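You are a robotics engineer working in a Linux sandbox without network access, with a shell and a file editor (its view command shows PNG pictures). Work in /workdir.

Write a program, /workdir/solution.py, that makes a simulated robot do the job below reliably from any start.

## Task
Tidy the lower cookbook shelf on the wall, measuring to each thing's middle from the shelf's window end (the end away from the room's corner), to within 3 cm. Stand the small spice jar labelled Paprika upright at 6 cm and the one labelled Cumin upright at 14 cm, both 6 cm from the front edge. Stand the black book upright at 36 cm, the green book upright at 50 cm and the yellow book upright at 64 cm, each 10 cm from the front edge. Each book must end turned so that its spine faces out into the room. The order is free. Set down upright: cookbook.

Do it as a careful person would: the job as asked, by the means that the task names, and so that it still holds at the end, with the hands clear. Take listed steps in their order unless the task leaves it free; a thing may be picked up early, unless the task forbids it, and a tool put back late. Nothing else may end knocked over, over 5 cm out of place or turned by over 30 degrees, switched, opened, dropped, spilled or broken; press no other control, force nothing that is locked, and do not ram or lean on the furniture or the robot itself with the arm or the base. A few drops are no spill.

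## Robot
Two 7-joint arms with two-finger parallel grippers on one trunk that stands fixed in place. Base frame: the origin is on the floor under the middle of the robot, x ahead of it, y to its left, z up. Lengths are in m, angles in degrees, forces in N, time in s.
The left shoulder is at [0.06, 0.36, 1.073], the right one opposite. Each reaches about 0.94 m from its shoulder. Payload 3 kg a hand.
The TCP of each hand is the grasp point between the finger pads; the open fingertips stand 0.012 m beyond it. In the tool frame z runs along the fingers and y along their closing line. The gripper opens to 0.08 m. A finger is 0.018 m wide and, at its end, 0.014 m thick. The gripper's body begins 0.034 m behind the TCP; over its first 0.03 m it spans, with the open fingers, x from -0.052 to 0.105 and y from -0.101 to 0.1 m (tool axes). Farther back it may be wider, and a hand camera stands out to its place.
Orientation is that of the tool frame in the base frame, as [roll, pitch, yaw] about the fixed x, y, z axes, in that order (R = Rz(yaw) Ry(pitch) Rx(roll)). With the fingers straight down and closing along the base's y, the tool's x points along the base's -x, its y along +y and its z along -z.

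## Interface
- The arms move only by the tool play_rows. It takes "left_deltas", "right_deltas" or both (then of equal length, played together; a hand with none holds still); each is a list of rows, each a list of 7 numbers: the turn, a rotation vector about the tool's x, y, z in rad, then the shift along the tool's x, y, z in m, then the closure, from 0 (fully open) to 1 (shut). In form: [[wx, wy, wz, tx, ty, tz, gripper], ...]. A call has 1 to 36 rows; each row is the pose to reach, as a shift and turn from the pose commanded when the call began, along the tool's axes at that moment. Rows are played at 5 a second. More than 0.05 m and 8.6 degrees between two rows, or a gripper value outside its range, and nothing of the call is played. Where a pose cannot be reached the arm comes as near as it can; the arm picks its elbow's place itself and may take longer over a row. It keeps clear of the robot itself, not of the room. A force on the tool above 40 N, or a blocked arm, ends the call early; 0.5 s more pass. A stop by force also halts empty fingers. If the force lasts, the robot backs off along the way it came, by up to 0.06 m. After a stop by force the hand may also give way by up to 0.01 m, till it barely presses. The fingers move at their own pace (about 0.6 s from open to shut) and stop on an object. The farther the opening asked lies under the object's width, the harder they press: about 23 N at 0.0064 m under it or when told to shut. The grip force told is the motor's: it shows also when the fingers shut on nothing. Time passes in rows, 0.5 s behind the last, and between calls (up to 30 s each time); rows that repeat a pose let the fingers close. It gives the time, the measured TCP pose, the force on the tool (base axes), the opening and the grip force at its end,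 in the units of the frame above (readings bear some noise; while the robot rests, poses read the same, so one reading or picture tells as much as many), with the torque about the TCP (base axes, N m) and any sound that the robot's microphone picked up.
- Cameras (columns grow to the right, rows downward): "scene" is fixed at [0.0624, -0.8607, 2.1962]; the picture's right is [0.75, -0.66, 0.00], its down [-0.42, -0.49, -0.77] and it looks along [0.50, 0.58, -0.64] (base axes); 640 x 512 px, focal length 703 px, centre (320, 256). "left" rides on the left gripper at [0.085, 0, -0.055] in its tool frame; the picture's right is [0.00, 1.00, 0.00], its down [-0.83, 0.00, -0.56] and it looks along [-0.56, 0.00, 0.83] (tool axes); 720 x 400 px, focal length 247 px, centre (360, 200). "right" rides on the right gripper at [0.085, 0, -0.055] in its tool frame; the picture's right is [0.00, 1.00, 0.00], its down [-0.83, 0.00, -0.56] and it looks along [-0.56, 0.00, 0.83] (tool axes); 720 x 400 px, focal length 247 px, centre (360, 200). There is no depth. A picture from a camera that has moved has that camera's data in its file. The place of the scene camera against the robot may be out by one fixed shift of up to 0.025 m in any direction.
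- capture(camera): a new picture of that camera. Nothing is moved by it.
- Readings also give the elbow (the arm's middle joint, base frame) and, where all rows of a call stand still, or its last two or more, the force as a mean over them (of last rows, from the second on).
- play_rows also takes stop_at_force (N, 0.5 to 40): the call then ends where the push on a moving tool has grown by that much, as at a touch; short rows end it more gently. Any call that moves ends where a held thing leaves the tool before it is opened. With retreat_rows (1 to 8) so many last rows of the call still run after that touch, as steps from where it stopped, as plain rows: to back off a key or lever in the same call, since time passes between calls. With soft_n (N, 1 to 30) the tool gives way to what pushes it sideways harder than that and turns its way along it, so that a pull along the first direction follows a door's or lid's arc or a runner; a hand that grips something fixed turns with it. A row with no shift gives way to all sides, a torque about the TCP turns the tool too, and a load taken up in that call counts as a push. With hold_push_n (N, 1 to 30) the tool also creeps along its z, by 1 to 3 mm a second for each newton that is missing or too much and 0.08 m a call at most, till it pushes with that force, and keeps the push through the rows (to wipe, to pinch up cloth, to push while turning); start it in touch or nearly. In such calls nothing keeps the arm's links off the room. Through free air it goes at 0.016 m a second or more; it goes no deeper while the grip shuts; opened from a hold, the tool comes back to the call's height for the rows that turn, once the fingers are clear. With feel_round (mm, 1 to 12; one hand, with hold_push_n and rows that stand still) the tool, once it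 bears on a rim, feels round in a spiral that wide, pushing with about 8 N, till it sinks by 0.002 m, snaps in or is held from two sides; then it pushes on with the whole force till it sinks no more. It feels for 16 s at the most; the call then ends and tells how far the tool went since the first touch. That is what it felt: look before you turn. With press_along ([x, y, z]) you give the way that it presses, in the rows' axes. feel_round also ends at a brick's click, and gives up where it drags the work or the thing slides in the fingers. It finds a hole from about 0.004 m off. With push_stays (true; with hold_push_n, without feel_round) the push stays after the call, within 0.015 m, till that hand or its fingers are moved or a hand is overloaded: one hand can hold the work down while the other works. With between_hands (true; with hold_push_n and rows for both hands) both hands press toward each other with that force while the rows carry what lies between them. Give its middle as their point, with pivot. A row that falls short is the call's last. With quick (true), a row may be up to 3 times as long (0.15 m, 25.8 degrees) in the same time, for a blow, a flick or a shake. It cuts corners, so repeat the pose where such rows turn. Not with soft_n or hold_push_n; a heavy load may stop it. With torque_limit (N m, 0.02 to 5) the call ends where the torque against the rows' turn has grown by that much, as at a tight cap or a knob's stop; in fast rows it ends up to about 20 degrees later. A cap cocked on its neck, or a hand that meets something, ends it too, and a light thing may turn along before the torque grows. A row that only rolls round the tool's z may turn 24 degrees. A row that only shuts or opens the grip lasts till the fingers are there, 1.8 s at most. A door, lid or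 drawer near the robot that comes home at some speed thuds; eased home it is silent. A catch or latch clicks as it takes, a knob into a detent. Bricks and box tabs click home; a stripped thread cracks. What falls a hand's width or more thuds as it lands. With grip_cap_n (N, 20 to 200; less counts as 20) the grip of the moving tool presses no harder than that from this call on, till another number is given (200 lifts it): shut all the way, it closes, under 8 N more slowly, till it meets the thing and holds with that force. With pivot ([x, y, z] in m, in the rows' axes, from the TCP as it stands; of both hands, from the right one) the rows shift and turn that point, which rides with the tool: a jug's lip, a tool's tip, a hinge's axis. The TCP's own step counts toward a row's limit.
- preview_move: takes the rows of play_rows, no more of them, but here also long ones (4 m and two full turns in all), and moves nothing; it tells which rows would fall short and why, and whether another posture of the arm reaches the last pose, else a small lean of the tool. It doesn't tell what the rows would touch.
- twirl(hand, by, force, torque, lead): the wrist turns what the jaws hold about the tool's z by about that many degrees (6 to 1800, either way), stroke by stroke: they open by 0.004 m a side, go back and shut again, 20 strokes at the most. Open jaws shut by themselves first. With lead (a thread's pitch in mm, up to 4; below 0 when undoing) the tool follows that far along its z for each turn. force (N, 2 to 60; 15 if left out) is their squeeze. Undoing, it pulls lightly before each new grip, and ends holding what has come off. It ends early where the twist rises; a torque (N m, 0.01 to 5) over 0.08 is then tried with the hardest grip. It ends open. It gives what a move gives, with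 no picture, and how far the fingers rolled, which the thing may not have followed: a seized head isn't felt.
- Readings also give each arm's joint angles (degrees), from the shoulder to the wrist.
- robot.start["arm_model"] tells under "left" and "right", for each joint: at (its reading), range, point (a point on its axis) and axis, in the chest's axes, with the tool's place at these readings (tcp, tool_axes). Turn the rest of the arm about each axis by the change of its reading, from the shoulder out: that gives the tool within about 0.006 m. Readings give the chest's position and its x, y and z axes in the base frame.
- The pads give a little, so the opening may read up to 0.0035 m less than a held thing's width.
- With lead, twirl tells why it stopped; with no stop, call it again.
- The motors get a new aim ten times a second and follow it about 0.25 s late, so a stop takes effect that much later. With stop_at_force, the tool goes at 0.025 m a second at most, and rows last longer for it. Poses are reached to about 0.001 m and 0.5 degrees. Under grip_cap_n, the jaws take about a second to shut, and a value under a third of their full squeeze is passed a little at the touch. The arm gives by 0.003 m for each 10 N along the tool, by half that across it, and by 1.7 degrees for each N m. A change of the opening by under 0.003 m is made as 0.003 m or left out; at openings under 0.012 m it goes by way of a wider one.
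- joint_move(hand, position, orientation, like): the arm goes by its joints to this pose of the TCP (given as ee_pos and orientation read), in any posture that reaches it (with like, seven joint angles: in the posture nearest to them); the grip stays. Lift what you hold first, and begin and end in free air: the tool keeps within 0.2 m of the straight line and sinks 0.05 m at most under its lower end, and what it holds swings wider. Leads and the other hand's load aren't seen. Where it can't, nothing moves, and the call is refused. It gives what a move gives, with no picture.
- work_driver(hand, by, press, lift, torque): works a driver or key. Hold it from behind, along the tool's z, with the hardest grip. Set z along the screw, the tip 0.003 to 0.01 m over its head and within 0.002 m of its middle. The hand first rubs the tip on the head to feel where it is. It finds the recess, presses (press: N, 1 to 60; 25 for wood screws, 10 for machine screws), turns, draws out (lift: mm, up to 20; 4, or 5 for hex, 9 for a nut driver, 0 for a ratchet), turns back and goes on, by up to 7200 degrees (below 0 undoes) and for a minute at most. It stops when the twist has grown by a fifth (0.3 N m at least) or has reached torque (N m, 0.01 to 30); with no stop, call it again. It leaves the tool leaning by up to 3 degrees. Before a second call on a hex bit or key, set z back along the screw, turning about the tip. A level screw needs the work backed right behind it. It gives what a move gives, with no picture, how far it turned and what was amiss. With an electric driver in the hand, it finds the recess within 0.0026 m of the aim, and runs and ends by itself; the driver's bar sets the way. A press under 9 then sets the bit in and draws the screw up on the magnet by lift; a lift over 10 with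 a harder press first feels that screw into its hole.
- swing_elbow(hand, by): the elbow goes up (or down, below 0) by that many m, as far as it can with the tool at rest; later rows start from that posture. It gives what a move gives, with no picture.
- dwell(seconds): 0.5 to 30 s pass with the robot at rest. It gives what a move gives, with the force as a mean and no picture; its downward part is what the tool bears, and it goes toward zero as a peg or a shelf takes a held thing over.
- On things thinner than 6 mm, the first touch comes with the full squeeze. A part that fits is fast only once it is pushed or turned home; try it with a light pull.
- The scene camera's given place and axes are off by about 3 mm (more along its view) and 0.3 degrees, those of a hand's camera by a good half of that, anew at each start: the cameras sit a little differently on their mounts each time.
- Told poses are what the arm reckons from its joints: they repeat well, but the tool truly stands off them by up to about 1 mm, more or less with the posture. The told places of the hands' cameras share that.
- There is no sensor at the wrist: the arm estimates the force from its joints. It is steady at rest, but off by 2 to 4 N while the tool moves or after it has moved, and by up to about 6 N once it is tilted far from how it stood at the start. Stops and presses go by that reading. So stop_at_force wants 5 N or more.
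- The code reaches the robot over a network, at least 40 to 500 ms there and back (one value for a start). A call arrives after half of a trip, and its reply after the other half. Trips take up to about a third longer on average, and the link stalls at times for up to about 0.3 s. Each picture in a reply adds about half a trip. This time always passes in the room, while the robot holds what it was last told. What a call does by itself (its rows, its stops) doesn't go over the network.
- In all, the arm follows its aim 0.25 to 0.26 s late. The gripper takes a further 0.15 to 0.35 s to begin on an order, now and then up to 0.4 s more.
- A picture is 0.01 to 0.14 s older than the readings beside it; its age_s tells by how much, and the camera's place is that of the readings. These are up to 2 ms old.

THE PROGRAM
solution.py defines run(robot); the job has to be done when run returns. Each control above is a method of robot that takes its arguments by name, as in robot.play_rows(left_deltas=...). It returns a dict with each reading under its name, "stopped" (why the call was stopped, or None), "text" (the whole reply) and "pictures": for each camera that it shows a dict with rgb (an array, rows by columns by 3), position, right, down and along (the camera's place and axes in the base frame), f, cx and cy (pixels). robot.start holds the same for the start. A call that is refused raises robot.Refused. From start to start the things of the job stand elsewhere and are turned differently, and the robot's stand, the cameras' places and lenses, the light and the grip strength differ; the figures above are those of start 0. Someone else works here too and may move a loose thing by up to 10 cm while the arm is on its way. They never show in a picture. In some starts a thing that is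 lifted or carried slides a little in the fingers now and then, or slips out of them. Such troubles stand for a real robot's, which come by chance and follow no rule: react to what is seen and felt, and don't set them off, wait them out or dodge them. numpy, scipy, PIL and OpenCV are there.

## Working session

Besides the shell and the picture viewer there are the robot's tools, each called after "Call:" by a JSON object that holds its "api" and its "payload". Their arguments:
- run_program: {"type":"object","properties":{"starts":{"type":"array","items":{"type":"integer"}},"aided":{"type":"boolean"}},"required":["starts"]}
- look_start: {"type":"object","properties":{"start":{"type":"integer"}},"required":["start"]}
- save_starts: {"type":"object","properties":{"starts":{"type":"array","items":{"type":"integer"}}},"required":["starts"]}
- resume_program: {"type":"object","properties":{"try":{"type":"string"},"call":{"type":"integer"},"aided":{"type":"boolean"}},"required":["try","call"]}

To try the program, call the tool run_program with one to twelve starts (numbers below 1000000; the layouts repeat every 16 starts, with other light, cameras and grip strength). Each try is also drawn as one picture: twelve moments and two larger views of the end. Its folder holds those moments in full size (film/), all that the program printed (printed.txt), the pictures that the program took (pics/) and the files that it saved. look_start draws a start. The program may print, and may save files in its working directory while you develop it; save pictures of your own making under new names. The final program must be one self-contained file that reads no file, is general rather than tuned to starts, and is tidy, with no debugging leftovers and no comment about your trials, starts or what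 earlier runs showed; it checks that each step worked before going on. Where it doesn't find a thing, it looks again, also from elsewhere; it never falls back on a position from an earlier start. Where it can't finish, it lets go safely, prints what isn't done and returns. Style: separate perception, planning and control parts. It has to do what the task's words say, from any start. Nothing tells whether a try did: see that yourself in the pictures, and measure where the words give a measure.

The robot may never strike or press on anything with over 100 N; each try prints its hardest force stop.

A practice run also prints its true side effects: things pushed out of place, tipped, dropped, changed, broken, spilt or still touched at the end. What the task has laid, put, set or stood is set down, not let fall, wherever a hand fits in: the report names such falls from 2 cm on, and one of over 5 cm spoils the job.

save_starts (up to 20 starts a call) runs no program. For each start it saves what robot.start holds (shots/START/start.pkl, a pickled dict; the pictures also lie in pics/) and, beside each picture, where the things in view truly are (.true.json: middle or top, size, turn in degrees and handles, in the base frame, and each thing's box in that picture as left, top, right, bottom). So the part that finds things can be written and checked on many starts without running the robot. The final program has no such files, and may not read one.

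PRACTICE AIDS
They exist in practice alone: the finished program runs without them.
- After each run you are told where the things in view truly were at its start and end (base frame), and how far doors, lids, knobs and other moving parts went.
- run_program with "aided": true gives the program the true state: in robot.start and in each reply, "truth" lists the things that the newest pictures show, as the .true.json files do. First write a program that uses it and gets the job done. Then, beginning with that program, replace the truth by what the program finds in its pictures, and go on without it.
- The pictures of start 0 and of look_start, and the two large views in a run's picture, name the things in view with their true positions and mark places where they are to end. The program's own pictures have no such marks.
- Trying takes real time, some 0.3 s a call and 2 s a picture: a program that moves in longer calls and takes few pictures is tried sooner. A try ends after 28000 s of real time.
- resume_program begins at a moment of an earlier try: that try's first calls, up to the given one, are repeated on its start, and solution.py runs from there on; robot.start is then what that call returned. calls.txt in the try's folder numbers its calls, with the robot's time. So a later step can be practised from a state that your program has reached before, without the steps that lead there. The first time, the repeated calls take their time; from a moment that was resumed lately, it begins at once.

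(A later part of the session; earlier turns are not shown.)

Call:
{"api": "run_program", "payload": {"starts": [1,2,3,6,11,12], "aided": true}}

```text
start 1: the program ran to its end; ended at 199 s after 117 calls; force stops 0; side effects: none; picture: runs/009_start1/film.png
truly, at the start (base frame, m): paprika jar middle [0.756, -0.207, 1.209], turned -150.0 degrees; lower cookbook shelf top [0.79, 0.04, 1.16], turned 90.0 degrees; cumin jar middle [0.757, 0.031, 1.209], turned -146.0 degrees; cookbook middle [0.765, 0.203, 1.26], turned -90.0 degrees; cookbook middle [0.76, 0.289, 1.265], turned -90.0 degrees; cookbook middle [0.77, 0.379, 1.27], turned -90.0 degrees; paprika jar flip lid middle [0.756, -0.206, 1.261], turned to -0.0 degrees (shut 0.0, open 125.0); woven basket middle [0.764, -0.21, 1.57], turned -90.0 degrees; cumin jar flip lid middle [0.757, 0.032, 1.261], turned to -0.0 degrees (shut 0.0, open 125.0); cookbook middle [0.779, 0.347, 1.531], turned -88.0 degrees
truly, at the end (base frame, m): paprika jar middle [0.74, -0.339, 1.209], turned -160.0 degrees; cumin jar middle [0.74, -0.26, 1.209], turned -171.0 degrees; cookbook middle [0.782, -0.04, 1.26], turned -90.0 degrees; cookbook middle [0.779, 0.101, 1.265], turned -90.0 degrees; cookbook middle [0.781, 0.241, 1.27], turned -90.0 degrees; cumin jar flip lid middle [0.74, -0.259, 1.261], turned to -0.0 degrees (shut 0.0, open 125.0); woven basket middle [0.764, -0.21, 1.57], turned -90.0 degrees; cookbook middle [0.779, 0.347, 1.531], turned -88.0 degrees; paprika jar flip lid middle [0.74, -0.338, 1.261], turned to -0.0 degrees (shut 0.0, open 125.0)
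truly, parts that move: paprika jar flip lid turns from 0 (shut) to 125 (open) degrees: -0 at the start, -0 to -0 on the way, -0 at the end; cumin jar flip lid turns from 0 (shut) to 125 (open) degrees: -0 at the start, -0 to -0 on the way, -0 at the end; waffle iron lid turns from 0 (shut) to 100 (open) degrees: -0 at the start, -0 to -0 on the way, -0 at the end
 0.205) F [-1.1, 0.6, -0.5] w 0.034 30.9 [16, 8, 9, 84, -29, 44, 37]  
   89 pic left green book(0.109 0.503 0.112 y1 t5)
   90 play_ left t156 (0.035 0.500 0.193) F [-3.5, 0.9, 3.5] w 0.034 30.8 [16, 4, 9, 91, -31, 41, 40]  
   91 play_ left t158 (0.035 0.500 0.193) F [-1.1, 1.0, 1.5] w 0.05 0.0 [16, 4, 9, 91, -31, 41, 40]  
   92 play_ left t163 (-0.043 0.500 0.250) F [-1.3, -0.9, 1.5] w 0.05 0.0 [17, -7, 10, 95, -26, 49, 38]  
   93 pic left green book(0.099 0.501 0.105 y0 t0)
MOVE yellow book left cost 1.50 pitch 34 yaw 0 up False z 0.198 depth 0.021 None to [0.1  0.64]
   94 play_ left t167 (-0.030 0.627 0.260) F [-1.0, -1.8, 2.3] w 0.05 0.1 [14, -14, 0, 104, -14, 40, 18]  
      dev 1.0
   95 play_ left t169 (-0.046 0.780 0.243) F [-2.7, -1.6, 0.3] w 0.05 0.0 [12, -22, -12, 116, -6, 29, 2]  
      dev 1.0
   96 pic left
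   97 play_ left t170 (-0.046 0.780 0.243) F [-2.2, -1.2, 1.8] w 0.062 0.0 [12, -22, -12, 116, -7, 29, 2]  
   98 preview every row is in reach
   99 play_ left t172 (-0.020 0.778 0.229) F [-3.4, 0.6, 2.4] w 0.062 0.1 [13, -17, -13, 114, -6, 27, 2]  
   100 pic left
   101 play_ left t175 (0.026 0.779 0.198) F [-3.0, -1.4, 3.2] w 0.062 0.1 [14, -9, -14, 110, -2, 23, 0]  
   102 pic left
   103 play_ left t177 (0.026 0.779 0.198) F [-0.4, -2.2, 3.4] w 0.036 30.9 [14, -9, -15, 110, -2, 22, 0]  
   104 play_ left t178 (0.027 0.780 0.208) F [-1.8, -1.6, -6.1] w 0.036 30.8 [14, -9, -15, 109, -2, 24, 0]  
   105 pic left yellow book(0.087 0.781 0.115 y0 t3)
   106 play_ left t182 (0.037 0.710 0.212) F [-3.7, 1.3, -5.2] w 0.036 31.1 [14, -7, -9, 106, -10, 24, 11]  
   107 pic left yellow book(0.095 0.710 0.117 y0 t5)
   108 play_ left t186 (0.053 0.641 0.211) F [-3.7, 1.2, -1.2] w 0.036 31.2 [15, -2, -4, 100, -21, 28, 24]  
   109 pic left yellow book(0.111 0.644 0.117 y1 t5)
   110 play_ left t187 (0.035 0.641 0.200) F [0.3, 2.1, 5.2] w 0.036 30.8 [14, -5, -4, 105, -22, 26, 26]  
   111 play_ left t190 (0.035 0.641 0.199) F [-1.6, -1.3, 2.0] w 0.052 0.0 [14, -5, -4, 105, -22, 26, 26]  
   112 play_ left t194 (-0.045 0.639 0.247) F [-1.3, -0.5, 2.4] w 0.052 0.0 [15, -18, -2, 112, -21, 34, 26]  
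   113 pic left yellow book(0.101 0.641 0.110 y0 t0)
   114 play_ left t197 (-0.105 0.670 0.261) F [-2.9, -1.7, 1.9] w 0.052 0.1 [21, -25, -8, 110, -10, 52, 7]  
      dev 1.0
   115 play_ left t198 (-0.166 0.685 0.265) F [-1.5, -1.1, 0.7] w 0.052 0.1 [26, -32, -12, 110, -3, 66, -7]  
      dev 1.0
   116 pic left
   117 pic right
END cpu 17 real 393

start 2: the program ran to its end; ended at 240 s after 117 calls; force stops 0; side effects: none; picture: runs/009_start2/film.png
truly, at the start (base frame, m): paprika jar middle [0.686, -0.224, 1.209], turned -23.0 degrees; lower cookbook shelf top [0.74, -0.01, 1.16], turned 90.0 degrees; cumin jar middle [0.667, -0.108, 1.209], turned 86.0 degrees; cookbook middle [0.715, 0.153, 1.26], turned -90.0 degrees; cookbook middle [0.71, 0.239, 1.265], turned -90.0 degrees; cookbook middle [0.72, 0.329, 1.27], turned -90.0 degrees; cumin jar flip lid middle [0.668, -0.108, 1.261], turned to -0.0 degrees (shut 0.0, open 125.0); woven basket middle [0.714, -0.26, 1.57], turned -90.0 degrees; paprika jar flip lid middle [0.686, -0.225, 1.261], turned to -0.0 degrees (shut 0.0, open 125.0)
truly, at the end (base frame, m): paprika jar middle [0.69, -0.39, 1.209], turned -63.0 degrees; cumin jar middle [0.689, -0.31, 1.209], turned 87.0 degrees; cookbook middle [0.733, -0.091, 1.26], turned -91.0 degrees; cookbook middle [0.734, 0.049, 1.265], turned -90.0 degrees; cookbook middle [0.731, 0.19, 1.27], turned -90.0 degrees; cumin jar flip lid middle [0.69, -0.31, 1.261], turned to -0.0 degrees (shut 0.0, open 125.0); woven basket middle [0.714, -0.26, 1.57], turned -90.0 degrees; cookbook middle [0.729, 0.297, 1.531], turned -88.0 degrees; paprika jar flip lid middle [0.69, -0.391, 1.261], turned to -0.0 degrees (shut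 0.0, open 125.0)
truly, parts that move: cumin jar flip lid turns from 0 (shut) to 125 (open) degrees: -0 at the start, -0 to -0 on the way, -0 at the end; paprika jar flip lid turns from 0 (shut) to 125 (open) degrees: -0 at the start, -0 to -0 on the way, -0 at the end; waffle iron lid turns from 0 (shut) to 100 (open) degrees: -0 at the start, -0 to -0 on the way, -0 at the end
 w 0.05 0.0 [64, -52, -29, 114, -31, 76, 10]  
      dev 1.0
MOVE yellow book left cost 1.36 pitch 22 yaw 0 up True z 0.175 depth 0.019 None to [0.1  0.64]
   91 play_ left t194 (-0.359 0.611 0.313) F [-0.3, 1.0, 0.1] w 0.0799 0.1 [53, -43, -7, 101, 3, 99, -27]  
      dev 0.0
   92 play_ left t196 (-0.332 0.646 0.311) F [0.2, 0.5, 1.4] w 0.0799 0.1 [61, -45, -13, 101, -6, 100, -58]  
      dev 1.0
   93 play_ left t198 (-0.171 0.707 0.281) F [0.3, 0.3, 1.1] w 0.0799 0.0 [64, -45, -24, 111, -33, 77, -89]  
      dev 0.0
   94 play_ left t201 (-0.044 0.779 0.202) F [0.9, 2.4, -0.2] w 0.0799 0.0 [60, -46, -43, 129, -81, 34, -123]  
      dev 0.0
   95 pic left
   96 play_ left t204 (-0.044 0.779 0.202) F [0.7, 2.7, -0.3] w 0.062 0.0 [60, -46, -43, 129, -81, 34, -123]  
   97 preview every row is in reach
   98 play_ left t206 (-0.027 0.780 0.196) F [-0.7, 1.9, -0.9] w 0.062 0.1 [61, -43, -46, 127, -82, 32, -121]  
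   99 pic left
   100 play_ left t209 (0.024 0.778 0.176) F [-1.5, 1.3, 0.2] w 0.062 0.1 [67, -34, -56, 121, -83, 24, -119]  
   101 pic left
   102 play_ left t212 (0.024 0.779 0.176) F [-1.0, 2.0, 0.0] w 0.036 27.1 [67, -34, -56, 121, -83, 25, -119]  
   103 play_ left t213 (0.025 0.778 0.184) F [-0.1, 1.1, -7.6] w 0.036 27.0 [68, -34, -55, 120, -81, 26, -121]  
   104 pic left yellow book(0.088 0.778 0.115 y0 t3)
   105 play_ left t217 (0.035 0.710 0.189) F [-0.6, 3.3, -4.6] w 0.0361 27.1 [71, -27, -53, 117, -81, 27, -114]  
   106 pic left yellow book(0.096 0.711 0.117 y1 t5)
   107 play_ left t222 (0.048 0.640 0.188) F [-2.8, 1.9, -4.2] w 0.0363 26.9 [76, -18, -54, 112, -77, 28, -110]  
   108 pic left yellow book(0.110 0.641 0.116 y1 t4)
   109 play_ left t224 (0.034 0.640 0.177) F [3.7, 2.4, 4.2] w 0.036 26.3 [74, -20, -51, 115, -82, 28, -107]  
   110 play_ left t226 (0.034 0.640 0.177) F [0.0, 2.0, -1.2] w 0.0519 0.1 [74, -20, -51, 115, -81, 28, -107]  
   111 play_ left t230 (-0.046 0.641 0.205) F [0.4, 1.2, 0.6] w 0.0519 0.0 [69, -35, -37, 124, -82, 41, -109]  
   112 pic left yellow book(0.101 0.640 0.110 y0 t0)
   113 play_ left t234 (-0.065 0.679 0.223) F [-0.3, 1.1, -0.9] w 0.0519 0.1 [67, -38, -34, 121, -62, 51, -69]  
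      dev 1.0
   114 play_ left t236 (-0.104 0.694 0.240) F [-0.7, 1.9, -0.9] w 0.0519 0.1 [61, -40, -28, 118, -43, 60, -28]  
      dev 1.0
   115 play_ left t239 (-0.164 0.685 0.265) F [-0.4, 0.8, 0.2] w 0.0519 0.0 [55, -41, -21, 113, -23, 72, 14]  
      dev 1.0
   116 pic left
   117 pic right
END cpu 14 real 468

start 3: the program ran to its end; ended at 254 s after 118 calls; force stops 0; side effects: none; picture: runs/009_start3/film.png
truly, at the start (base frame, m): paprika jar middle [0.653, -0.198, 1.209], turned 15.0 degrees; lower cookbook shelf top [0.69, -0.01, 1.16], turned 90.0 degrees; cumin jar middle [0.638, -0.043, 1.209], turned -180.0 degrees; cookbook middle [0.665, 0.153, 1.26], turned -90.0 degrees; cookbook middle [0.66, 0.239, 1.265], turned -90.0 degrees; cookbook middle [0.67, 0.329, 1.27], turned -90.0 degrees; paprika jar flip lid middle [0.653, -0.199, 1.261], turned to -0.0 degrees (shut 0.0, open 125.0); cumin jar flip lid middle [0.638, -0.042, 1.261], turned to -0.0 degrees (shut 0.0, open 125.0); cookbook middle [0.679, 0.297, 1.531], turned -88.0 degrees
truly, at the end (base frame, m): paprika jar middle [0.639, -0.39, 1.209], turned 4.0 degrees; cumin jar middle [0.641, -0.31, 1.209], turned 155.0 degrees; cookbook middle [0.683, -0.091, 1.26], turned -91.0 degrees; cookbook middle [0.683, 0.049, 1.265], turned -90.0 degrees; cookbook middle [0.682, 0.188, 1.27], turned -90.0 degrees; cumin jar flip lid middle [0.641, -0.309, 1.261], turned to -0.0 degrees (shut 0.0, open 125.0); woven basket middle [0.664, -0.26, 1.57], turned -90.0 degrees; cookbook middle [0.679, 0.297, 1.531], turned -88.0 degrees; paprika jar flip lid middle [0.64, -0.391, 1.261], turned to -0.0 degrees (shut 0.0, open 125.0)
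truly, parts that move: paprika jar flip lid turns from 0 (shut) to 125 (open) degrees: -0 at the start, -0 to -0 on the way, -0 at the end; cumin jar flip lid turns from 0 (shut) to 125 (open) degrees: -0 at the start, -0 to -0 on the way, -0 at the end; waffle iron lid turns from 0 (shut) to 100 (open) degrees: -0 at the start, -0 to -0 on the way, -0 at the end
34, -37, -1, 121, -40, 66, -22]  
      dev 0.0
   92 play_ right t200 (-0.169 0.143 0.267) F [2.3, -0.2, -0.3] w 0.05 0.0 [35, -50, -15, 119, -10, 73, -4]  
      dev 0.0
MOVE yellow book left cost 0.86 pitch 8 yaw 0 up True z 0.100 depth 0.025 None to [0.1  0.64]
   93 play_ left t206 (-0.327 0.605 0.024) F [-1.0, -0.3, -0.8] w 0.0799 0.0 [51, -21, 15, 129, -27, 121, -41]  
      dev 2.0
   94 play_ left t209 (-0.187 0.633 0.060) F [-2.1, -0.2, -0.1] w 0.0799 0.0 [53, -23, 7, 138, -65, 105, -71]  
      dev 1.0
   95 play_ left t212 (-0.043 0.778 0.110) F [-1.5, -1.1, 1.5] w 0.0799 0.0 [46, -49, -40, 145, -128, 24, -77]  
      dev 1.0
   96 pic left
   97 play_ left t214 (-0.043 0.778 0.110) F [-1.6, -1.5, 0.7] w 0.0619 0.1 [46, -49, -40, 145, -128, 24, -77]  
   98 preview every row is in reach
   99 play_ left t216 (-0.025 0.779 0.108) F [-2.5, -1.3, 2.8] w 0.0619 0.1 [49, -46, -42, 143, -130, 25, -76]  
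   100 pic left
   101 play_ left t220 (0.030 0.779 0.100) F [-2.1, -0.7, 2.7] w 0.0619 0.1 [59, -38, -52, 134, -136, 24, -70]  
   102 pic left
   103 play_ left t223 (0.030 0.780 0.100) F [-1.7, 0.4, 2.1] w 0.036 31.0 [59, -38, -51, 134, -135, 24, -70]  
   104 play_ left t224 (0.030 0.778 0.110) F [-1.6, -1.8, -5.1] w 0.036 30.8 [58, -38, -51, 133, -133, 22, -72]  
   105 pic left yellow book(0.092 0.776 0.115 y-1 t4)
   106 play_ left t228 (0.039 0.711 0.114) F [-0.8, 1.5, -3.1] w 0.036 31.4 [62, -32, -47, 132, -129, 29, -69]  
   107 pic left yellow book(0.101 0.710 0.118 y0 t5)
   108 play_ left t233 (0.048 0.640 0.113) F [-1.6, 0.9, -1.7] w 0.036 31.5 [67, -24, -44, 128, -123, 32, -67]  
   109 pic left yellow book(0.110 0.639 0.117 y0 t5)
   110 play_ left t235 (0.040 0.639 0.101) F [-0.7, -0.4, 7.0] w 0.036 31.0 [68, -26, -44, 130, -126, 34, -65]  
   111 play_ left t238 (0.040 0.639 0.101) F [-0.7, -0.7, 3.8] w 0.052 0.0 [68, -26, -44, 130, -126, 34, -65]  
   112 play_ left t242 (-0.043 0.640 0.109) F [-0.6, -0.8, 2.1] w 0.052 0.1 [61, -40, -32, 143, -118, 42, -74]  
   113 pic left yellow book(0.102 0.638 0.110 y0 t0)
   114 play_ left t247 (-0.059 0.671 0.162) F [-0.9, -1.3, 1.1] w 0.052 0.0 [65, -45, -28, 137, -86, 58, -44]  
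      dev 0.0
   115 play_ left t251 (-0.102 0.688 0.200) F [-0.5, 0.4, 1.4] w 0.052 0.2 [65, -48, -23, 128, -57, 70, -11]  
      dev 1.0
   116 play_ left t253 (-0.166 0.684 0.265) F [-0.2, -0.3, 2.2] w 0.052 0.1 [63, -50, -20, 117, -30, 78, 23]  
      dev 1.0
   117 pic left
   118 pic right
END cpu 16 real 508

start 6: the program ran to its end; ended at 217 s after 120 calls; force stops 0; side effects: none; picture: runs/009_start6/film.png
truly, at the start (base frame, m): paprika jar middle [0.593, -0.227, 1.209], turned -148.0 degrees; lower cookbook shelf top [0.64, -0.01, 1.16], turned 90.0 degrees; cumin jar middle [0.595, -0.089, 1.209], turned 47.0 degrees; cookbook middle [0.615, 0.153, 1.26], turned -90.0 degrees; cookbook middle [0.61, 0.239, 1.265], turned -90.0 degrees; cookbook middle [0.62, 0.329, 1.27], turned -90.0 degrees; cookbook middle [0.629, 0.297, 1.531], turned -88.0 degrees; cumin jar flip lid middle [0.596, -0.09, 1.261], turned to -0.0 degrees (shut 0.0, open 125.0); paprika jar flip lid middle [0.593, -0.226, 1.261], turned to -0.0 degrees (shut 0.0, open 125.0)
truly, at the end (base frame, m): paprika jar middle [0.591, -0.39, 1.209], turned -133.0 degrees; cumin jar middle [0.59, -0.309, 1.209], turned 22.0 degrees; cookbook middle [0.631, -0.089, 1.26], turned -90.0 degrees; cookbook middle [0.63, 0.05, 1.265], turned -90.0 degrees; cookbook middle [0.63, 0.191, 1.27], turned -90.0 degrees; cumin jar flip lid middle [0.591, -0.31, 1.261], turned to -0.0 degrees (shut 0.0, open 125.0); woven basket middle [0.614, -0.26, 1.57], turned -90.0 degrees; cookbook middle [0.629, 0.297, 1.531], turned -88.0 degrees; paprika jar flip lid middle [0.59, -0.389, 1.261], turned to -0.0 degrees (shut 0.0, open 125.0)
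truly, parts that move: cumin jar flip lid turns from 0 (shut) to 125 (open) degrees: -0 at the start, -0 to -0 on the way, -0 at the end; paprika jar flip lid turns from 0 (shut) to 125 (open) degrees: -0 at the start, -0 to -0 on the way, -0 at the end; waffle iron lid turns from 0 (shut) to 100 (open) degrees: -0 at the start, -0 to -0 on the way, -0 at the end; waffle iron switch turns from 0 (shut) to 44 (open) degrees: -0 at the start, -0 to -0 on the way, -0 at the end
2, 15, 116, -112, 53, -57]  
   93 play_ right t176 (0.047 0.500 0.101) F [0.5, -1.3, 0.9] w 0.0499 0.1 [33, -2, 15, 116, -112, 53, -57]  
   94 play_ right t180 (-0.042 0.499 0.099) F [-0.5, -1.5, 1.2] w 0.0499 0.1 [36, -12, 19, 127, -104, 56, -58]  
   95 pic right green book(0.100 0.500 0.105 y0 t0)
MOVE yellow book right cost 0.60 pitch -0 yaw 0 up True z 0.100 depth 0.029 None to [0.1  0.64]
   96 play_ right t184 (-0.052 0.701 0.079) F [0.2, -2.3, 0.3] w 0.0499 0.1 [44, 18, 26, 98, -111, 68, -69]  
      dev 1.0
   97 play_ right t186 (-0.043 0.779 0.100) F [-1.4, -1.1, -0.1] w 0.0499 0.1 [53, 37, 27, 68, -109, 79, -78]  
      dev 0.0
   98 pic right
   99 play_ right t187 (-0.043 0.779 0.100) F [-2.1, -0.3, -1.6] w 0.0621 0.0 [53, 37, 27, 68, -109, 78, -78]  
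   100 preview every row is in reach
   101 play_ right t188 (-0.021 0.779 0.100) F [-2.1, -1.9, -0.1] w 0.0621 0.0 [52, 39, 26, 65, -109, 76, -79]  
   102 pic right
   103 play_ right t192 (0.034 0.778 0.100) F [-1.3, -0.2, -2.1] w 0.0621 0.0 [52, 46, 24, 54, -110, 72, -83]  
   104 pic right
   105 play_ right t193 (0.034 0.778 0.101) F [-0.3, -0.7, -0.7] w 0.036 41.0 [52, 46, 24, 54, -110, 72, -83]  
   106 play_ right t194 (0.033 0.780 0.109) F [0.4, -2.1, -8.5] w 0.036 40.8 [52, 46, 25, 52, -109, 71, -85]  
   107 pic right yellow book(0.090 0.780 0.115 y0 t3)
   108 play_ right t198 (0.043 0.709 0.115) F [-1.3, 0.4, -5.7] w 0.036 40.5 [44, 30, 23, 76, -108, 67, -75]  
   109 pic right yellow book(0.100 0.710 0.118 y0 t6)
   110 play_ right t201 (0.053 0.641 0.112) F [-0.6, -0.2, -4.8] w 0.036 41.2 [39, 19, 21, 91, -108, 63, -68]  
   111 pic right yellow book(0.110 0.641 0.117 y0 t5)
   112 play_ right t203 (0.044 0.641 0.101) F [-1.8, 1.6, 2.2] w 0.036 40.9 [39, 18, 21, 93, -108, 64, -67]  
   113 play_ right t205 (0.044 0.641 0.101) F [-0.9, -1.7, -1.0] w 0.052 0.1 [39, 18, 21, 93, -108, 65, -67]  
   114 play_ right t209 (-0.043 0.640 0.099) F [-0.8, -1.9, -0.1] w 0.052 0.0 [43, 10, 24, 104, -103, 70, -66]  
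   115 pic right yellow book(0.100 0.641 0.110 y0 t0)
   116 play_ right t212 (-0.102 0.365 0.126) F [-3.2, -1.9, -1.0] w 0.052 0.1 [38, -24, 17, 125, -55, 80, -44]  
      dev 1.0
   117 play_ right t214 (-0.163 0.232 0.131) F [-2.1, -1.2, -0.8] w 0.052 0.0 [35, -44, 3, 131, -23, 86, -22]  
      dev 0.0
   118 play_ right t217 (-0.168 0.143 0.267) F [1.4, 0.7, -0.2] w 0.052 0.1 [29, -56, -10, 122, -6, 77, -5]  
      dev 0.0
   119 pic left
   120 pic right
END cpu 17 real 429

start 11: the program ran to its end; ended at 252 s after 128 calls; force stops 0; side effects: none; picture: runs/009_start11/film.png
truly, at the start (base frame, m): paprika jar middle [0.688, 0.025, 1.209], turned 163.0 degrees; lower cookbook shelf top [0.74, 0.09, 1.16], turned 90.0 degrees; cumin jar middle [0.68, 0.191, 1.209], turned -91.0 degrees; cookbook middle [0.715, 0.253, 1.26], turned -90.0 degrees; cookbook middle [0.71, 0.339, 1.265], turned -90.0 degrees; cookbook middle [0.72, 0.429, 1.27], turned -90.0 degrees; woven basket middle [0.714, -0.16, 1.57], turned -90.0 degrees; paprika jar flip lid middle [0.688, 0.026, 1.261], turned to -0.0 degrees (shut 0.0, open 125.0); cumin jar flip lid middle [0.679, 0.191, 1.261], turned to -0.0 degrees (shut 0.0, open 125.0)
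truly, at the end (base frame, m): paprika jar middle [0.69, -0.289, 1.209], turned 138.0 degrees; cumin jar middle [0.69, -0.208, 1.209], turned -151.0 degrees; cookbook middle [0.733, 0.009, 1.26], turned -90.0 degrees; cookbook middle [0.736, 0.151, 1.265], turned -90.0 degrees; cookbook middle [0.732, 0.29, 1.27], turned -90.0 degrees; cumin jar flip lid middle [0.689, -0.207, 1.261], turned to -0.0 degrees (shut 0.0, open 125.0); paprika jar flip lid middle [0.69, -0.289, 1.261], turned to -0.0 degrees (shut 0.0, open 125.0); cookbook middle [0.729, 0.397, 1.531], turned -88.0 degrees; woven basket middle [0.714, -0.16, 1.57], turned -90.0 degrees
truly, parts that move: paprika jar flip lid turns from 0 (shut) to 125 (open) degrees: -0 at the start, -0 to -0 on the way, -0 at the end; cumin jar flip lid turns from 0 (shut) to 125 (open) degrees: -0 at the start, -0 to -0 on the way, -0 at the end; waffle iron lid turns from 0 (shut) to 100 (open) degrees: -0 at the start, -0 to -0 on the way, -0 at the end
 far along as th
   101 play_ left t208 (0.042 0.500 0.166) F [-0.2, -0.7, 2.7] w 0.05 0.1 [103, -32, -66, 112, -94, 45, -103]  
   102 play_ left t213 (-0.046 0.500 0.200) F [0.6, 0.1, 1.7] w 0.05 0.1 [91, -41, -46, 122, -91, 56, -105]  
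   103 pic left green book(0.106 0.501 0.105 y0 t0)
MOVE yellow book left cost 0.43 pitch 8 yaw 0 up True z 0.100 depth 0.025 None to [0.1  0.64]
   104 play_ left t216 (-0.057 0.533 0.180) F [0.0, -0.3, 2.4] w 0.05 0.1 [85, -51, -49, 132, -112, 41, -97]  
      dev 1.0
   105 play_ left t218 (-0.044 0.779 0.110) F [-0.2, -1.2, 1.2] w 0.05 0.1 [65, -68, -62, 138, -128, 30, -105]  
      dev 0.0
   106 pic left
   107 play_ left t220 (-0.044 0.779 0.111) F [0.0, -0.8, 1.3] w 0.0619 0.1 [65, -68, -62, 138, -128, 30, -105]  
   108 preview every row is in reach
   109 play_ left t221 (-0.024 0.779 0.107) F [-0.1, -1.1, 2.4] w 0.0619 0.0 [69, -67, -64, 136, -130, 31, -104]  
   110 pic left
   111 play_ left t224 (0.030 0.779 0.100) F [-0.8, 0.0, 1.9] w 0.0619 0.1 [79, -65, -71, 126, -134, 30, -103]  
   112 pic left
   113 play_ left t226 (0.030 0.779 0.100) F [-0.6, -0.4, 1.9] w 0.0359 22.6 [79, -65, -71, 127, -134, 30, -103]  
   114 play_ left t228 (0.030 0.780 0.111) F [0.7, 0.1, -5.3] w 0.0359 22.9 [79, -64, -70, 126, -131, 30, -104]  
   115 pic left yellow book(0.091 0.779 0.116 y0 t4)
   116 play_ left t231 (0.039 0.709 0.114) F [0.5, 1.6, -2.4] w 0.0359 22.7 [86, -62, -68, 127, -134, 38, -98]  
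   117 pic left yellow book(0.101 0.710 0.117 y0 t5)
   118 play_ left t235 (0.048 0.640 0.112) F [-1.9, 1.3, -2.9] w 0.0363 22.7 [94, -57, -68, 126, -133, 45, -93]  
   119 pic left yellow book(0.110 0.641 0.116 y1 t4)
   120 play_ left t236 (0.041 0.640 0.102) F [3.2, 0.6, 11.1] w 0.0359 22.5 [92, -58, -68, 128, -135, 45, -91]  
   121 play_ left t238 (0.041 0.640 0.102) F [0.1, -0.8, 1.6] w 0.0521 0.1 [92, -58, -68, 128, -135, 45, -91]  
   122 play_ left t242 (-0.044 0.639 0.110) F [0.7, 0.1, 1.0] w 0.0521 0.0 [79, -62, -56, 142, -130, 48, -92]  
   123 pic left yellow book(0.102 0.640 0.110 y0 t0)
   124 play_ left t245 (-0.063 0.658 0.152) F [0.3, -1.2, 0.6] w 0.0521 0.1 [82, -68, -48, 140, -113, 63, -66]  
      dev 0.0
   125 play_ left t248 (-0.091 0.702 0.193) F [0.9, -0.8, 0.6] w 0.0521 0.1 [85, -69, -39, 129, -87, 81, -28]  
      dev 1.0
   126 play_ left t251 (-0.167 0.684 0.265) F [0.1, -1.0, 1.2] w 0.0521 0.1 [87, -65, -31, 111, -52, 93, 24]  
      dev 1.0
   127 pic left
   128 pic right
END cpu 21 real 511

start 12: the program ran to its end; ended at 272 s after 127 calls; force stops 0; side effects: none; picture: runs/009_start12/film.png
truly, at the start (base frame, m): paprika jar middle [0.783, -0.045, 1.209], turned -153.0 degrees; lower cookbook shelf top [0.84, -0.01, 1.16], turned 90.0 degrees; cumin jar middle [0.775, 0.045, 1.209], turned 43.0 degrees; cookbook middle [0.815, 0.153, 1.26], turned -90.0 degrees; cookbook middle [0.81, 0.239, 1.265], turned -90.0 degrees; cookbook middle [0.82, 0.329, 1.27], turned -90.0 degrees; paprika jar flip lid middle [0.783, -0.044, 1.261], turned to -0.0 degrees (shut 0.0, open 125.0); cumin jar flip lid middle [0.776, 0.044, 1.261], turned to -0.0 degrees (shut 0.0, open 125.0); woven basket middle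 [0.814, -0.26, 1.57], turned -90.0 degrees
truly, at the end (base frame, m): paprika jar middle [0.79, -0.389, 1.209], turned 173.0 degrees; lower cookbook shelf top [0.84, -0.01, 1.16], turned 90.0 degrees; cumin jar middle [0.79, -0.309, 1.209], turned 2.0 degrees; cookbook middle [0.834, -0.09, 1.26], turned -90.0 degrees; cookbook middle [0.831, 0.048, 1.265], turned -90.0 degrees; cookbook middle [0.832, 0.187, 1.27], turned -91.0 degrees; cumin jar flip lid middle [0.79, -0.31, 1.261], turned to -0.0 degrees (shut 0.0, open 125.0); paprika jar flip lid middle [0.79, -0.388, 1.261], turned to -0.0 degrees (shut 0.0, open 125.0); woven basket middle [0.814, -0.26, 1.57], turned -90.0 degrees; cookbook middle [0.829, 0.297, 1.531], turned -88.0 degrees
truly, parts that move: paprika jar flip lid turns from 0 (shut) to 125 (open) degrees: -0 at the start, -0 to -0 on the way, -0 at the end; cumin jar flip lid turns from 0 (shut) to 125 (open) degrees: -0 at the start, -0 to -0 on the way, -0 at the end; waffle iron lid turns from 0 (shut) to 100 (open) degrees: -0 at the start, -0 to -0 on the way, -0 at the end
110, 28, -69]  
   100 play_ left t222 (0.044 0.499 0.101) F [-0.4, -2.2, -0.2] w 0.05 0.1 [11, 17, 15, 90, -109, 28, -69]  
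   101 play_ left t226 (-0.043 0.499 0.111) F [0.8, -1.0, -0.6] w 0.05 0.0 [12, 3, 16, 107, -109, 30, -65]  
   102 pic left green book(0.101 0.498 0.105 y0 t0)
MOVE yellow book left cost 1.46 pitch 8 yaw 0 up True z 0.100 depth 0.019 None to [0.1  0.64]
   103 play_ left t233 (-0.489 0.539 0.446) F [0.7, -2.2, 1.5] w 0.05 0.1 [19, -62, 20, 127, -109, 27, -103]  
      dev 1.0
   104 play_ left t236 (-0.463 0.778 0.478) F [0.3, -2.0, -0.1] w 0.05 0.1 [32, -72, -10, 129, -119, 18, -98]  
      dev 0.0
   105 play_ left t240 (-0.042 0.781 0.110) F [-0.2, -2.5, 0.3] w 0.05 0.0 [79, -32, -70, 119, -137, 22, -70]  
      dev 1.0
   106 pic left
   107 play_ left t242 (-0.043 0.781 0.110) F [-0.9, -2.0, 0.3] w 0.062 0.0 [79, -32, -69, 119, -137, 22, -70]  
   108 preview every row is in reach
   109 play_ left t244 (-0.030 0.778 0.108) F [0.5, -1.2, -0.6] w 0.062 0.2 [82, -31, -73, 117, -136, 21, -70]  
   110 pic left
   111 play_ left t247 (0.024 0.779 0.101) F [-0.4, -1.5, -0.8] w 0.062 0.1 [101, -31, -90, 107, -138, 20, -70]  
   112 pic left
   113 play_ left t250 (0.023 0.779 0.100) F [-0.9, -1.7, -0.1] w 0.036 31.7 [101, -31, -90, 107, -138, 21, -70]  
   114 play_ left t251 (0.025 0.780 0.110) F [-1.4, -1.6, -7.6] w 0.036 31.8 [101, -29, -91, 105, -134, 18, -72]  
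   115 pic left yellow book(0.093 0.779 0.115 y0 t4)
   116 play_ left t255 (0.033 0.710 0.113) F [-0.8, 0.1, -5.2] w 0.036 31.2 [111, -27, -93, 105, -131, 26, -72]  
   117 pic left yellow book(0.101 0.710 0.117 y1 t5)
   118 play_ left t259 (0.041 0.640 0.113) F [-0.5, 0.1, -5.2] w 0.036 31.6 [124, -29, -98, 102, -126, 32, -76]  
   119 pic left yellow book(0.109 0.640 0.117 y0 t5)
   120 play_ left t261 (0.034 0.638 0.101) F [1.1, -3.1, 3.0] w 0.036 31.8 [122, -28, -97, 104, -129, 32, -73]  
   121 play_ left t263 (0.034 0.638 0.101) F [-0.6, -1.3, -0.9] w 0.052 0.0 [122, -28, -97, 104, -129, 32, -73]  
   122 play_ left t267 (-0.043 0.639 0.109) F [-0.9, -0.6, -0.2] w 0.052 0.0 [93, -24, -69, 118, -126, 33, -69]  
   123 pic left yellow book(0.102 0.637 0.110 y-1 t0)
   124 play_ left t270 (-0.119 0.610 0.136) F [0.5, -2.3, -1.1] w 0.052 0.1 [83, -34, -50, 129, -122, 43, -74]  
      dev 0.0
   125 play_ left t272 (-0.208 0.600 0.173) F [0.0, -1.5, 0.0] w 0.052 0.1 [76, -44, -34, 140, -117, 55, -79]  
      dev 0.0
   126 pic left
   127 pic right
END cpu 20 real 562
```

```bash
cd /workdir; for s in 1 2 3 6 11 12; do echo == $s; grep -vE '^   [0-9]+ |^      dev' runs/009_start$s/printed.txt | cut -c1-150; done; echo; grep -hE 'play_.*\]  +[A-Za-z]' runs/009_start*/printed.txt | cut -c1-260 | head -40
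```

```text
== 1
MOVE paprika jar right cost 0.72 pitch 12 yaw -15 up True z 0.065 depth 0.019 None to [0.06 0.06]
MOVE cumin jar right cost 0.41 pitch 12 yaw 0 up True z 0.065 depth 0.019 None to [0.06 0.14]
MOVE black book right cost 0.40 pitch -0 yaw 0 up True z 0.100 depth 0.023 None to [0.1  0.36]
MOVE green book left cost 1.97 pitch 40 yaw 0 up False z 0.192 depth 0.011 None to [0.1 0.5]
MOVE green book left cost 1.97 pitch 40 yaw 0 up False z 0.192 depth 0.011 None to [0.1 0.5]
MOVE yellow book left cost 1.50 pitch 34 yaw 0 up False z 0.198 depth 0.021 None to [0.1  0.64]
END cpu 17 real 393
== 2
MOVE paprika jar right cost 1.21 pitch 22 yaw 15 up True z 0.069 depth 0.019 None to [0.06 0.06]
MOVE cumin jar right cost 0.31 pitch 12 yaw 0 up True z 0.065 depth 0.019 None to [0.06 0.14]
MOVE black book right cost 0.45 pitch -0 yaw 0 up True z 0.100 depth 0.023 None to [0.1  0.36]
MOVE green book right cost 0.48 pitch -0 yaw 0 up True z 0.100 depth 0.023 (np.float64(0.075), 0.012) to [0.1 0.5]
MOVE yellow book left cost 1.27 pitch 22 yaw 0 up True z 0.175 depth 0.019 None to [0.1  0.64]
MOVE yellow book left cost 1.36 pitch 22 yaw 0 up True z 0.175 depth 0.019 None to [0.1  0.64]
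END cpu 14 real 468
== 3
MOVE paprika jar right cost 0.88 pitch 22 yaw -15 up True z 0.069 depth 0.019 None to [0.06 0.06]
MOVE cumin jar right cost 0.49 pitch 12 yaw 0 up True z 0.065 depth 0.019 None to [0.06 0.14]
MOVE black book right cost 0.37 pitch -0 yaw 0 up True z 0.100 depth 0.023 None to [0.1  0.36]
MOVE green book right cost 0.51 pitch -0 yaw 0 up True z 0.100 depth 0.023 (np.float64(0.075), 0.012) to [0.1 0.5]
MOVE yellow book left cost 1.15 pitch 22 yaw 0 up True z 0.175 depth 0.019 None to [0.1  0.64]
MOVE yellow book left cost 0.86 pitch 8 yaw 0 up True z 0.100 depth 0.025 None to [0.1  0.64]
END cpu 16 real 508
== 6
MOVE paprika jar right cost 0.85 pitch 22 yaw -15 up True z 0.069 depth 0.019 None to [0.06 0.06]
MOVE cumin jar left cost 0.58 pitch 12 yaw 0 up True z 0.065 depth 0.019 None to [0.06 0.14]
MOVE cumin jar left cost 0.58 pitch 12 yaw 0 up True z 0.065 depth 0.019 None to [0.06 0.14]
MOVE black book right cost 0.48 pitch -0 yaw 0 up True z 0.100 depth 0.023 None to [0.1  0.36]
MOVE black book right cost 0.48 pitch -0 yaw 0 up True z 0.100 depth 0.023 None to [0.1  0.36]
MOVE green book right cost 0.53 pitch -0 yaw 0 up True z 0.100 depth 0.023 (np.float64(0.075), 0.012) to [0.1 0.5]
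MOVE yellow book right cost 0.60 pitch -0 yaw 0 up True z 0.100 depth 0.029 None to [0.1  0.64]
END cpu 17 real 429
== 11
MOVE paprika jar right cost 0.53 pitch 12 yaw 0 up True z 0.065 depth 0.019 None to [0.06 0.06]
MOVE cumin jar left cost 1.05 pitch 12 yaw 60 up True z 0.065 depth 0.021 (0.035, 0.012) to [0.06 0.14]
MOVE cumin jar left cost 1.05 pitch 12 yaw 60 up True z 0.065 depth 0.021 (0.035, 0.012) to [0.06 0.14]
MOVE black book right cost 0.55 pitch -0 yaw 0 up True z 0.100 depth 0.023 None to [0.1  0.36]
MOVE black book right cost 0.55 pitch -0 yaw 0 up True z 0.100 depth 0.023 None to [0.1  0.36]
MOVE green book left cost 1.79 pitch 8 yaw 0 up True z 0.100 depth 0.019 (np.float64(0.075), 0.012) to [0.1 0.5]
MOVE green book left cost 1.48 pitch 22 yaw 0 up True z 0.165 depth 0.013 (np.float64(0.075), 0.012) to [0.1 0.5]
MOVE yellow book left cost 0.43 pitch 8 yaw 0 up True z 0.100 depth 0.025 None to [0.1  0.64]
END cpu 21 real 511
== 12
MOVE paprika jar right cost 0.93 pitch 12 yaw 60 up True z 0.065 depth 0.021 None to [0.06 0.06]
MOVE cumin jar right cost 1.38 pitch 12 yaw 15 up True z 0.065 depth 0.019 None to [0.06 0.14]
MOVE black book right cost 0.53 pitch -0 yaw 0 up True z 0.100 depth 0.023 None to [0.1  0.36]
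MOVE green book left cost 2.23 pitch 8 yaw 0 up True z 0.100 depth 0.019 (np.float64(0.075), 0.012) to [0.1 0.5]
MOVE green book left cost 2.23 pitch 8 yaw 0 up True z 0.100 depth 0.019 (np.float64(0.075), 0.012) to [0.1 0.5]
MOVE yellow book left cost 1.46 pitch 8 yaw 0 up True z 0.100 depth 0.019 None to [0.1  0.64]
END cpu 20 real 562

   100 play_ left t207 (0.041 0.501 0.167) F [-1.5, -1.3, 2.1] w 0.034 22.7 [102, -32, -66, 112, -95, 45, -103]  stopped in row 2 (left hand): the force on the tool changed by as much as was asked; the commanded pose now lies on the row's line, as far along as
   44 play_ right t88 (0.056 0.140 0.065) F [-3.0, -1.5, -0.9] w 0.0431 27.0 [83, -32, -73, 122, -135, 25, -70]  stopped in row 2 (right hand): the force on the tool changed by as much as was asked; the commanded pose now lies on the row's line, as far along a
```

```bash
cd /workdir; grep -E ' pic ' runs/009_start11/printed.txt | cut -c1-170 | grep '(' | head -50; ls runs/009_start11; ls runs/009_start11/pics | head -20; cat runs/009_start11/pics/*_left.json | head -60
```

```text
   5 pic left paprika jar(0.058 0.375 0.049 y-107 t0) cumin jar(0.050 0.541 0.049 y-1 t0) black book(0.085 0.603 0.100 y0 t0) green book(0.080 0.689 0.105 y0 t0) yellow b
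   19 pic right paprika jar(0.058 0.375 0.061 y-107 t0)
   21 pic right paprika jar(0.058 0.277 0.062 y-115 t0)
   23 pic right paprika jar(0.059 0.159 0.061 y-124 t0)
   25 pic right paprika jar(0.059 0.060 0.062 y-132 t0)
   29 pic right paprika jar(0.060 0.061 0.049 y-132 t0)
   44 pic left cumin jar(0.050 0.543 0.060 y-1 t0)
   46 pic left cumin jar(0.035 0.462 0.060 y-13 t0)
   48 pic left cumin jar(0.035 0.342 0.061 y-31 t0)
   50 pic left cumin jar(0.033 0.222 0.061 y-49 t0)
   52 pic left cumin jar(0.059 0.142 0.062 y-61 t0)
   56 pic left cumin jar(0.060 0.142 0.049 y-61 t0)
   72 pic right black book(0.085 0.603 0.105 y0 t4)
   74 pic right black book(0.096 0.491 0.107 y0 t5)
   76 pic right black book(0.110 0.361 0.106 y0 t4)
   80 pic right black book(0.103 0.359 0.100 y0 t0)
   95 pic left green book(0.078 0.689 0.110 y0 t4)
   97 pic left green book(0.071 0.596 0.111 y0 t5)
   99 pic left green book(0.110 0.501 0.111 y0 t5)
   103 pic left green book(0.106 0.501 0.105 y0 t0)
   115 pic left yellow book(0.091 0.779 0.116 y0 t4)
   117 pic left yellow book(0.101 0.710 0.117 y0 t5)
   119 pic left yellow book(0.110 0.641 0.116 y1 t4)
   123 pic left yellow book(0.102 0.640 0.110 y0 t0)
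calls.txt
film
film.png
log.json
pics
printed.txt
solution.py
000_left.json
000_left.png
000_right.json
000_right.png
000_scene.json
000_scene.png
006_left.json
006_left.png
007_right.json
007_right.png
013_right.json
013_right.png
017_right.json
017_right.png
020_right.json
020_right.png
023_right.json
023_right.png
026_right.json
026_right.png
{"position": [0.2129, 0.1545, 1.5379], "right": [-0.0015, 1.0, 0.0074], "down": [0.8259, -0.003, 0.5639], "along": [0.5639, 0.0069, -0.8259], "f": 246.7, "cx": 360.0, "cy": 200.0, "age_s": 0.029}{"position": [0.3702, 0.3698, 1.4192], "right": [0.3516, 0.9362, -0.0014], "down": [0.3215, -0.1194, 0.9393], "along": [0.8792, -0.3307, -0.3429], "f": 246.7, "cx": 360.0, "cy": 200.0, "age_s": 0.024}{"position": [0.5089, 0.1123, 1.3571], "right": [0.8679, -0.4968, 0.0029], "down": [-0.3595, -0.6323, -0.6863], "along": [0.3428, 0.5946, -0.7273], "f": 246.7, "cx": 360.0, "cy": 200.0, "age_s": 0.033}{"position": [0.6346, 0.1107, 1.3298], "right": [0.8641, -0.5034, -0.0059], "down": [-0.3692, -0.6257, -0.6871], "along": [0.3422, 0.5958, -0.7265], "f": 246.7, "cx": 360.0, "cy": 200.0, "age_s": 0.037}{"position": [0.6608, 0.1569, 1.3196], "right": [0.8641, -0.5033, 0.0037], "down": [-0.3609, -0.6246, -0.6926], "along": [0.3509, 0.5971, -0.7213], "f": 246.7, "cx": 360.0, "cy": 200.0, "age_s": 0.034}{"position": [0.6609, 0.1585, 1.3307], "right": [0.8643, -0.5029, 0.004], "down": [-0.3606, -0.6252, -0.6922], "along": [0.3507, 0.5969, -0.7217], "f": 246.7, "cx": 360.0, "cy": 200.0, "age_s": 0.035}{"position": [0.6405, 0.0807, 1.3302], "right": [0.7479, -0.6639, -0.0048], "down": [-0.4796, -0.5352, -0.6954], "along": [0.4591, 0.5224, -0.7186], "f": 246.7, "cx": 360.0, "cy": 200.0, "age_s": 0.038}{"position": [0.6323, -0.029, 1.3311], "right": [0.4992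, -0.8664, 0.0031], "down": [-0.6261, -0.3633, -0.6898], "along": [0.5989, 0.3425, -0.7239], "f": 246.7, "cx": 360.0, "cy": 200.0, "age_s": 0.046}{"position": [0.6265, -0.1377, 1.3307], "right": [0.2046, -0.9789, -0.0015], "down": [-0.7072, -0.1467, -0.6916], "along": [0.6767, 0.1426, -0.7224], "f": 246.7, "cx": 360.0, "cy": 200.0, "age_s": 0.031}{"position": [0.6513, -0.21, 1.3317], "right": [-0.0005, -1.0, -0.0006], "down": [-0.7201, 0.0007, -0.6938], "along": [0.6938, 0.0001, -0.7201], "f": 246.7, "cx": 360.0, "cy": 200.0, "age_s": 0.024}{"position": [0.5501, -0.2104, 1.3378], "right": [-0.0015, -1.0, 0.0001], "down": [-0.7185, 0.001, -0.6955], "along": [0.6955, -0.0012, -0.7185], "f": 246.7, "cx": 360.0, "cy": 200.0, "age_s": 0.049}{"position": [0.5653, 0.3412, 1.4495], "right": [0.001, -1.0, 0.0045], "down": [-0.8308, -0.0033, -0.5566], "along": [0.5566, -0.0032, -0.8307], "f": 246.7, "cx": 360.0, "cy": 200.0, "age_s": 0.052}{"position": [0.578, 0.3383, 1.4446], "right": [0.0012, -1.0, -0.0021], "down": [-0.8278, 0.0001, -0.5611], "along": [0.5611, 0.0024, -0.8278], "f": 246.7, "cx": 360.0, "cy": 200.0, "age_s": 0.04}{"position": [0.6294, 0.3394, 1.4242], "right": [0.0007, -1.0, 0.0038], "down": [-0.8308, -0.0027, -0.5566], "along": [0.5566, -0.0029, -0.8308], "f": 246.7, "cx": 360.0, "cy": 200.0, "age_s": 0.037}{"position": [0.6309, 0.3394, 1.4351], "right": [0.0006, -1.0, 0.0016], "down": [-0.8342, -0.0014, -0.5516], "along": [0.5516, -0.0011, -0.8342], "f": 246.7, "cx": 360.0, "cy": 200.0, "age_s": 0.024}{"position": [0.623, 0.2447, 1.4366], "right": [0.0008, -1.0, -0.0005], "down": [-0.8263, -0.0004, -0.5631], "along": [0.5631, 0.0008, -0.8263], "f": 246.7, "cx": 360.0, "cy": 200.0, "age_s": 0.04}{"position": [0.6618, 0.1505, 1.4379], "right": [-0.0048, -1.0, 0.0013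], "down": [-0.8292, 0.0032, -0.559], "along": [0.559, -0.0038, -0.8292], "f": 246.7, "cx": 360.0, "cy": 200.0, "age_s": 0.037}{"position": [0.566, 0.1507, 1.4595], "right": [0.0011, -1.0, 0.0028], "down": [-0.8334, -0.0025, -0.5527], "along": [0.5527, -0.0018, -0.8334], "f": 246.7, "cx": 360.0, "cy": 200.0, "age_s": 0.033}{"position": [0.5443, 0.4294, 1.362], "right": [-0.0041, -1.0, 0.0004], "down": [-0.673, 0.0025, -0.7396], "along": [0.7396, -0.0033, -0.673], "f": 246.7, "cx": 360.0, "cy": 200.0, "age_s": 0.047}{"position": [0.5637, 0.4287, 1.3592], "right": [0.0047, -1.0, 0.0006], "down": [-0.6732, -0.0036, -0.7395], "along": [0.7395, 0.003, -0.6732], "f": 246.7, "cx": 360.0, "cy": 200.0, "age_s": 0.047}{"position": [0.6186, 0.43, 1.3517], "right": [-0.0045, -1.0, 0.0004], "down": [-0.6728, 0.0026, -0.7398], "along": [0.7398, -0.0035, -0.6728], "f": 246.7, "cx": 360.0, "cy": 200.0, "age_s": 0.034}{"position": [0.6186, 0.4302, 1.3628], "right": [-0.0028, -1.0, 0.0031], "down": [-0.6751, -0.0004, -0.7377], "along": [0.7377, -0.0042, -0.6751], "f": 246.7, "cx": 360.0, "cy": 200.0, "age_s": 0.045}{"position": [0.626, 0.3593, 1.3646], "right": [0.0017, -1.0, -0.0026], "down": [-0.6639, 0.0009, -0.7478], "along": [0.7478, 0.003, -0.6639], "f": 246.7, "cx": 360.0, "cy": 200.0, "age_s": 0.044}{"position": [0.6366, 0.2903, 1.3639], "right": [0.0033, -1.0, 0.0023], "down": [-0.6743, -0.0039, -0.7384], "along": [0.7384, 0.0008, -0.6743], "f": 246.7, "cx": 360.0, "cy": 200.0, "age_s": 0.043}{"position": [0.5433, 0.2895, 1.3617], "right": [-0.0, -1.0, 0.0002], "down": [-0.67, -0.0001, -0.7424], "along": [0.7424, -0.0001, -0.67], "f": 246.7, "cx": 360.0, "cy": 200.0, "age_s": 0.023}{"position": [0.3691, 0.3697, 1.4194], "right": [0.3492, 0.9371, 0.0035], "down": [0.3191, -0.1224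, 0.9398], "along": [0.881, -0.327, -0.3418], "f": 246.7, "cx": 360.0, "cy": 200.0, "age_s": 0.034}
```

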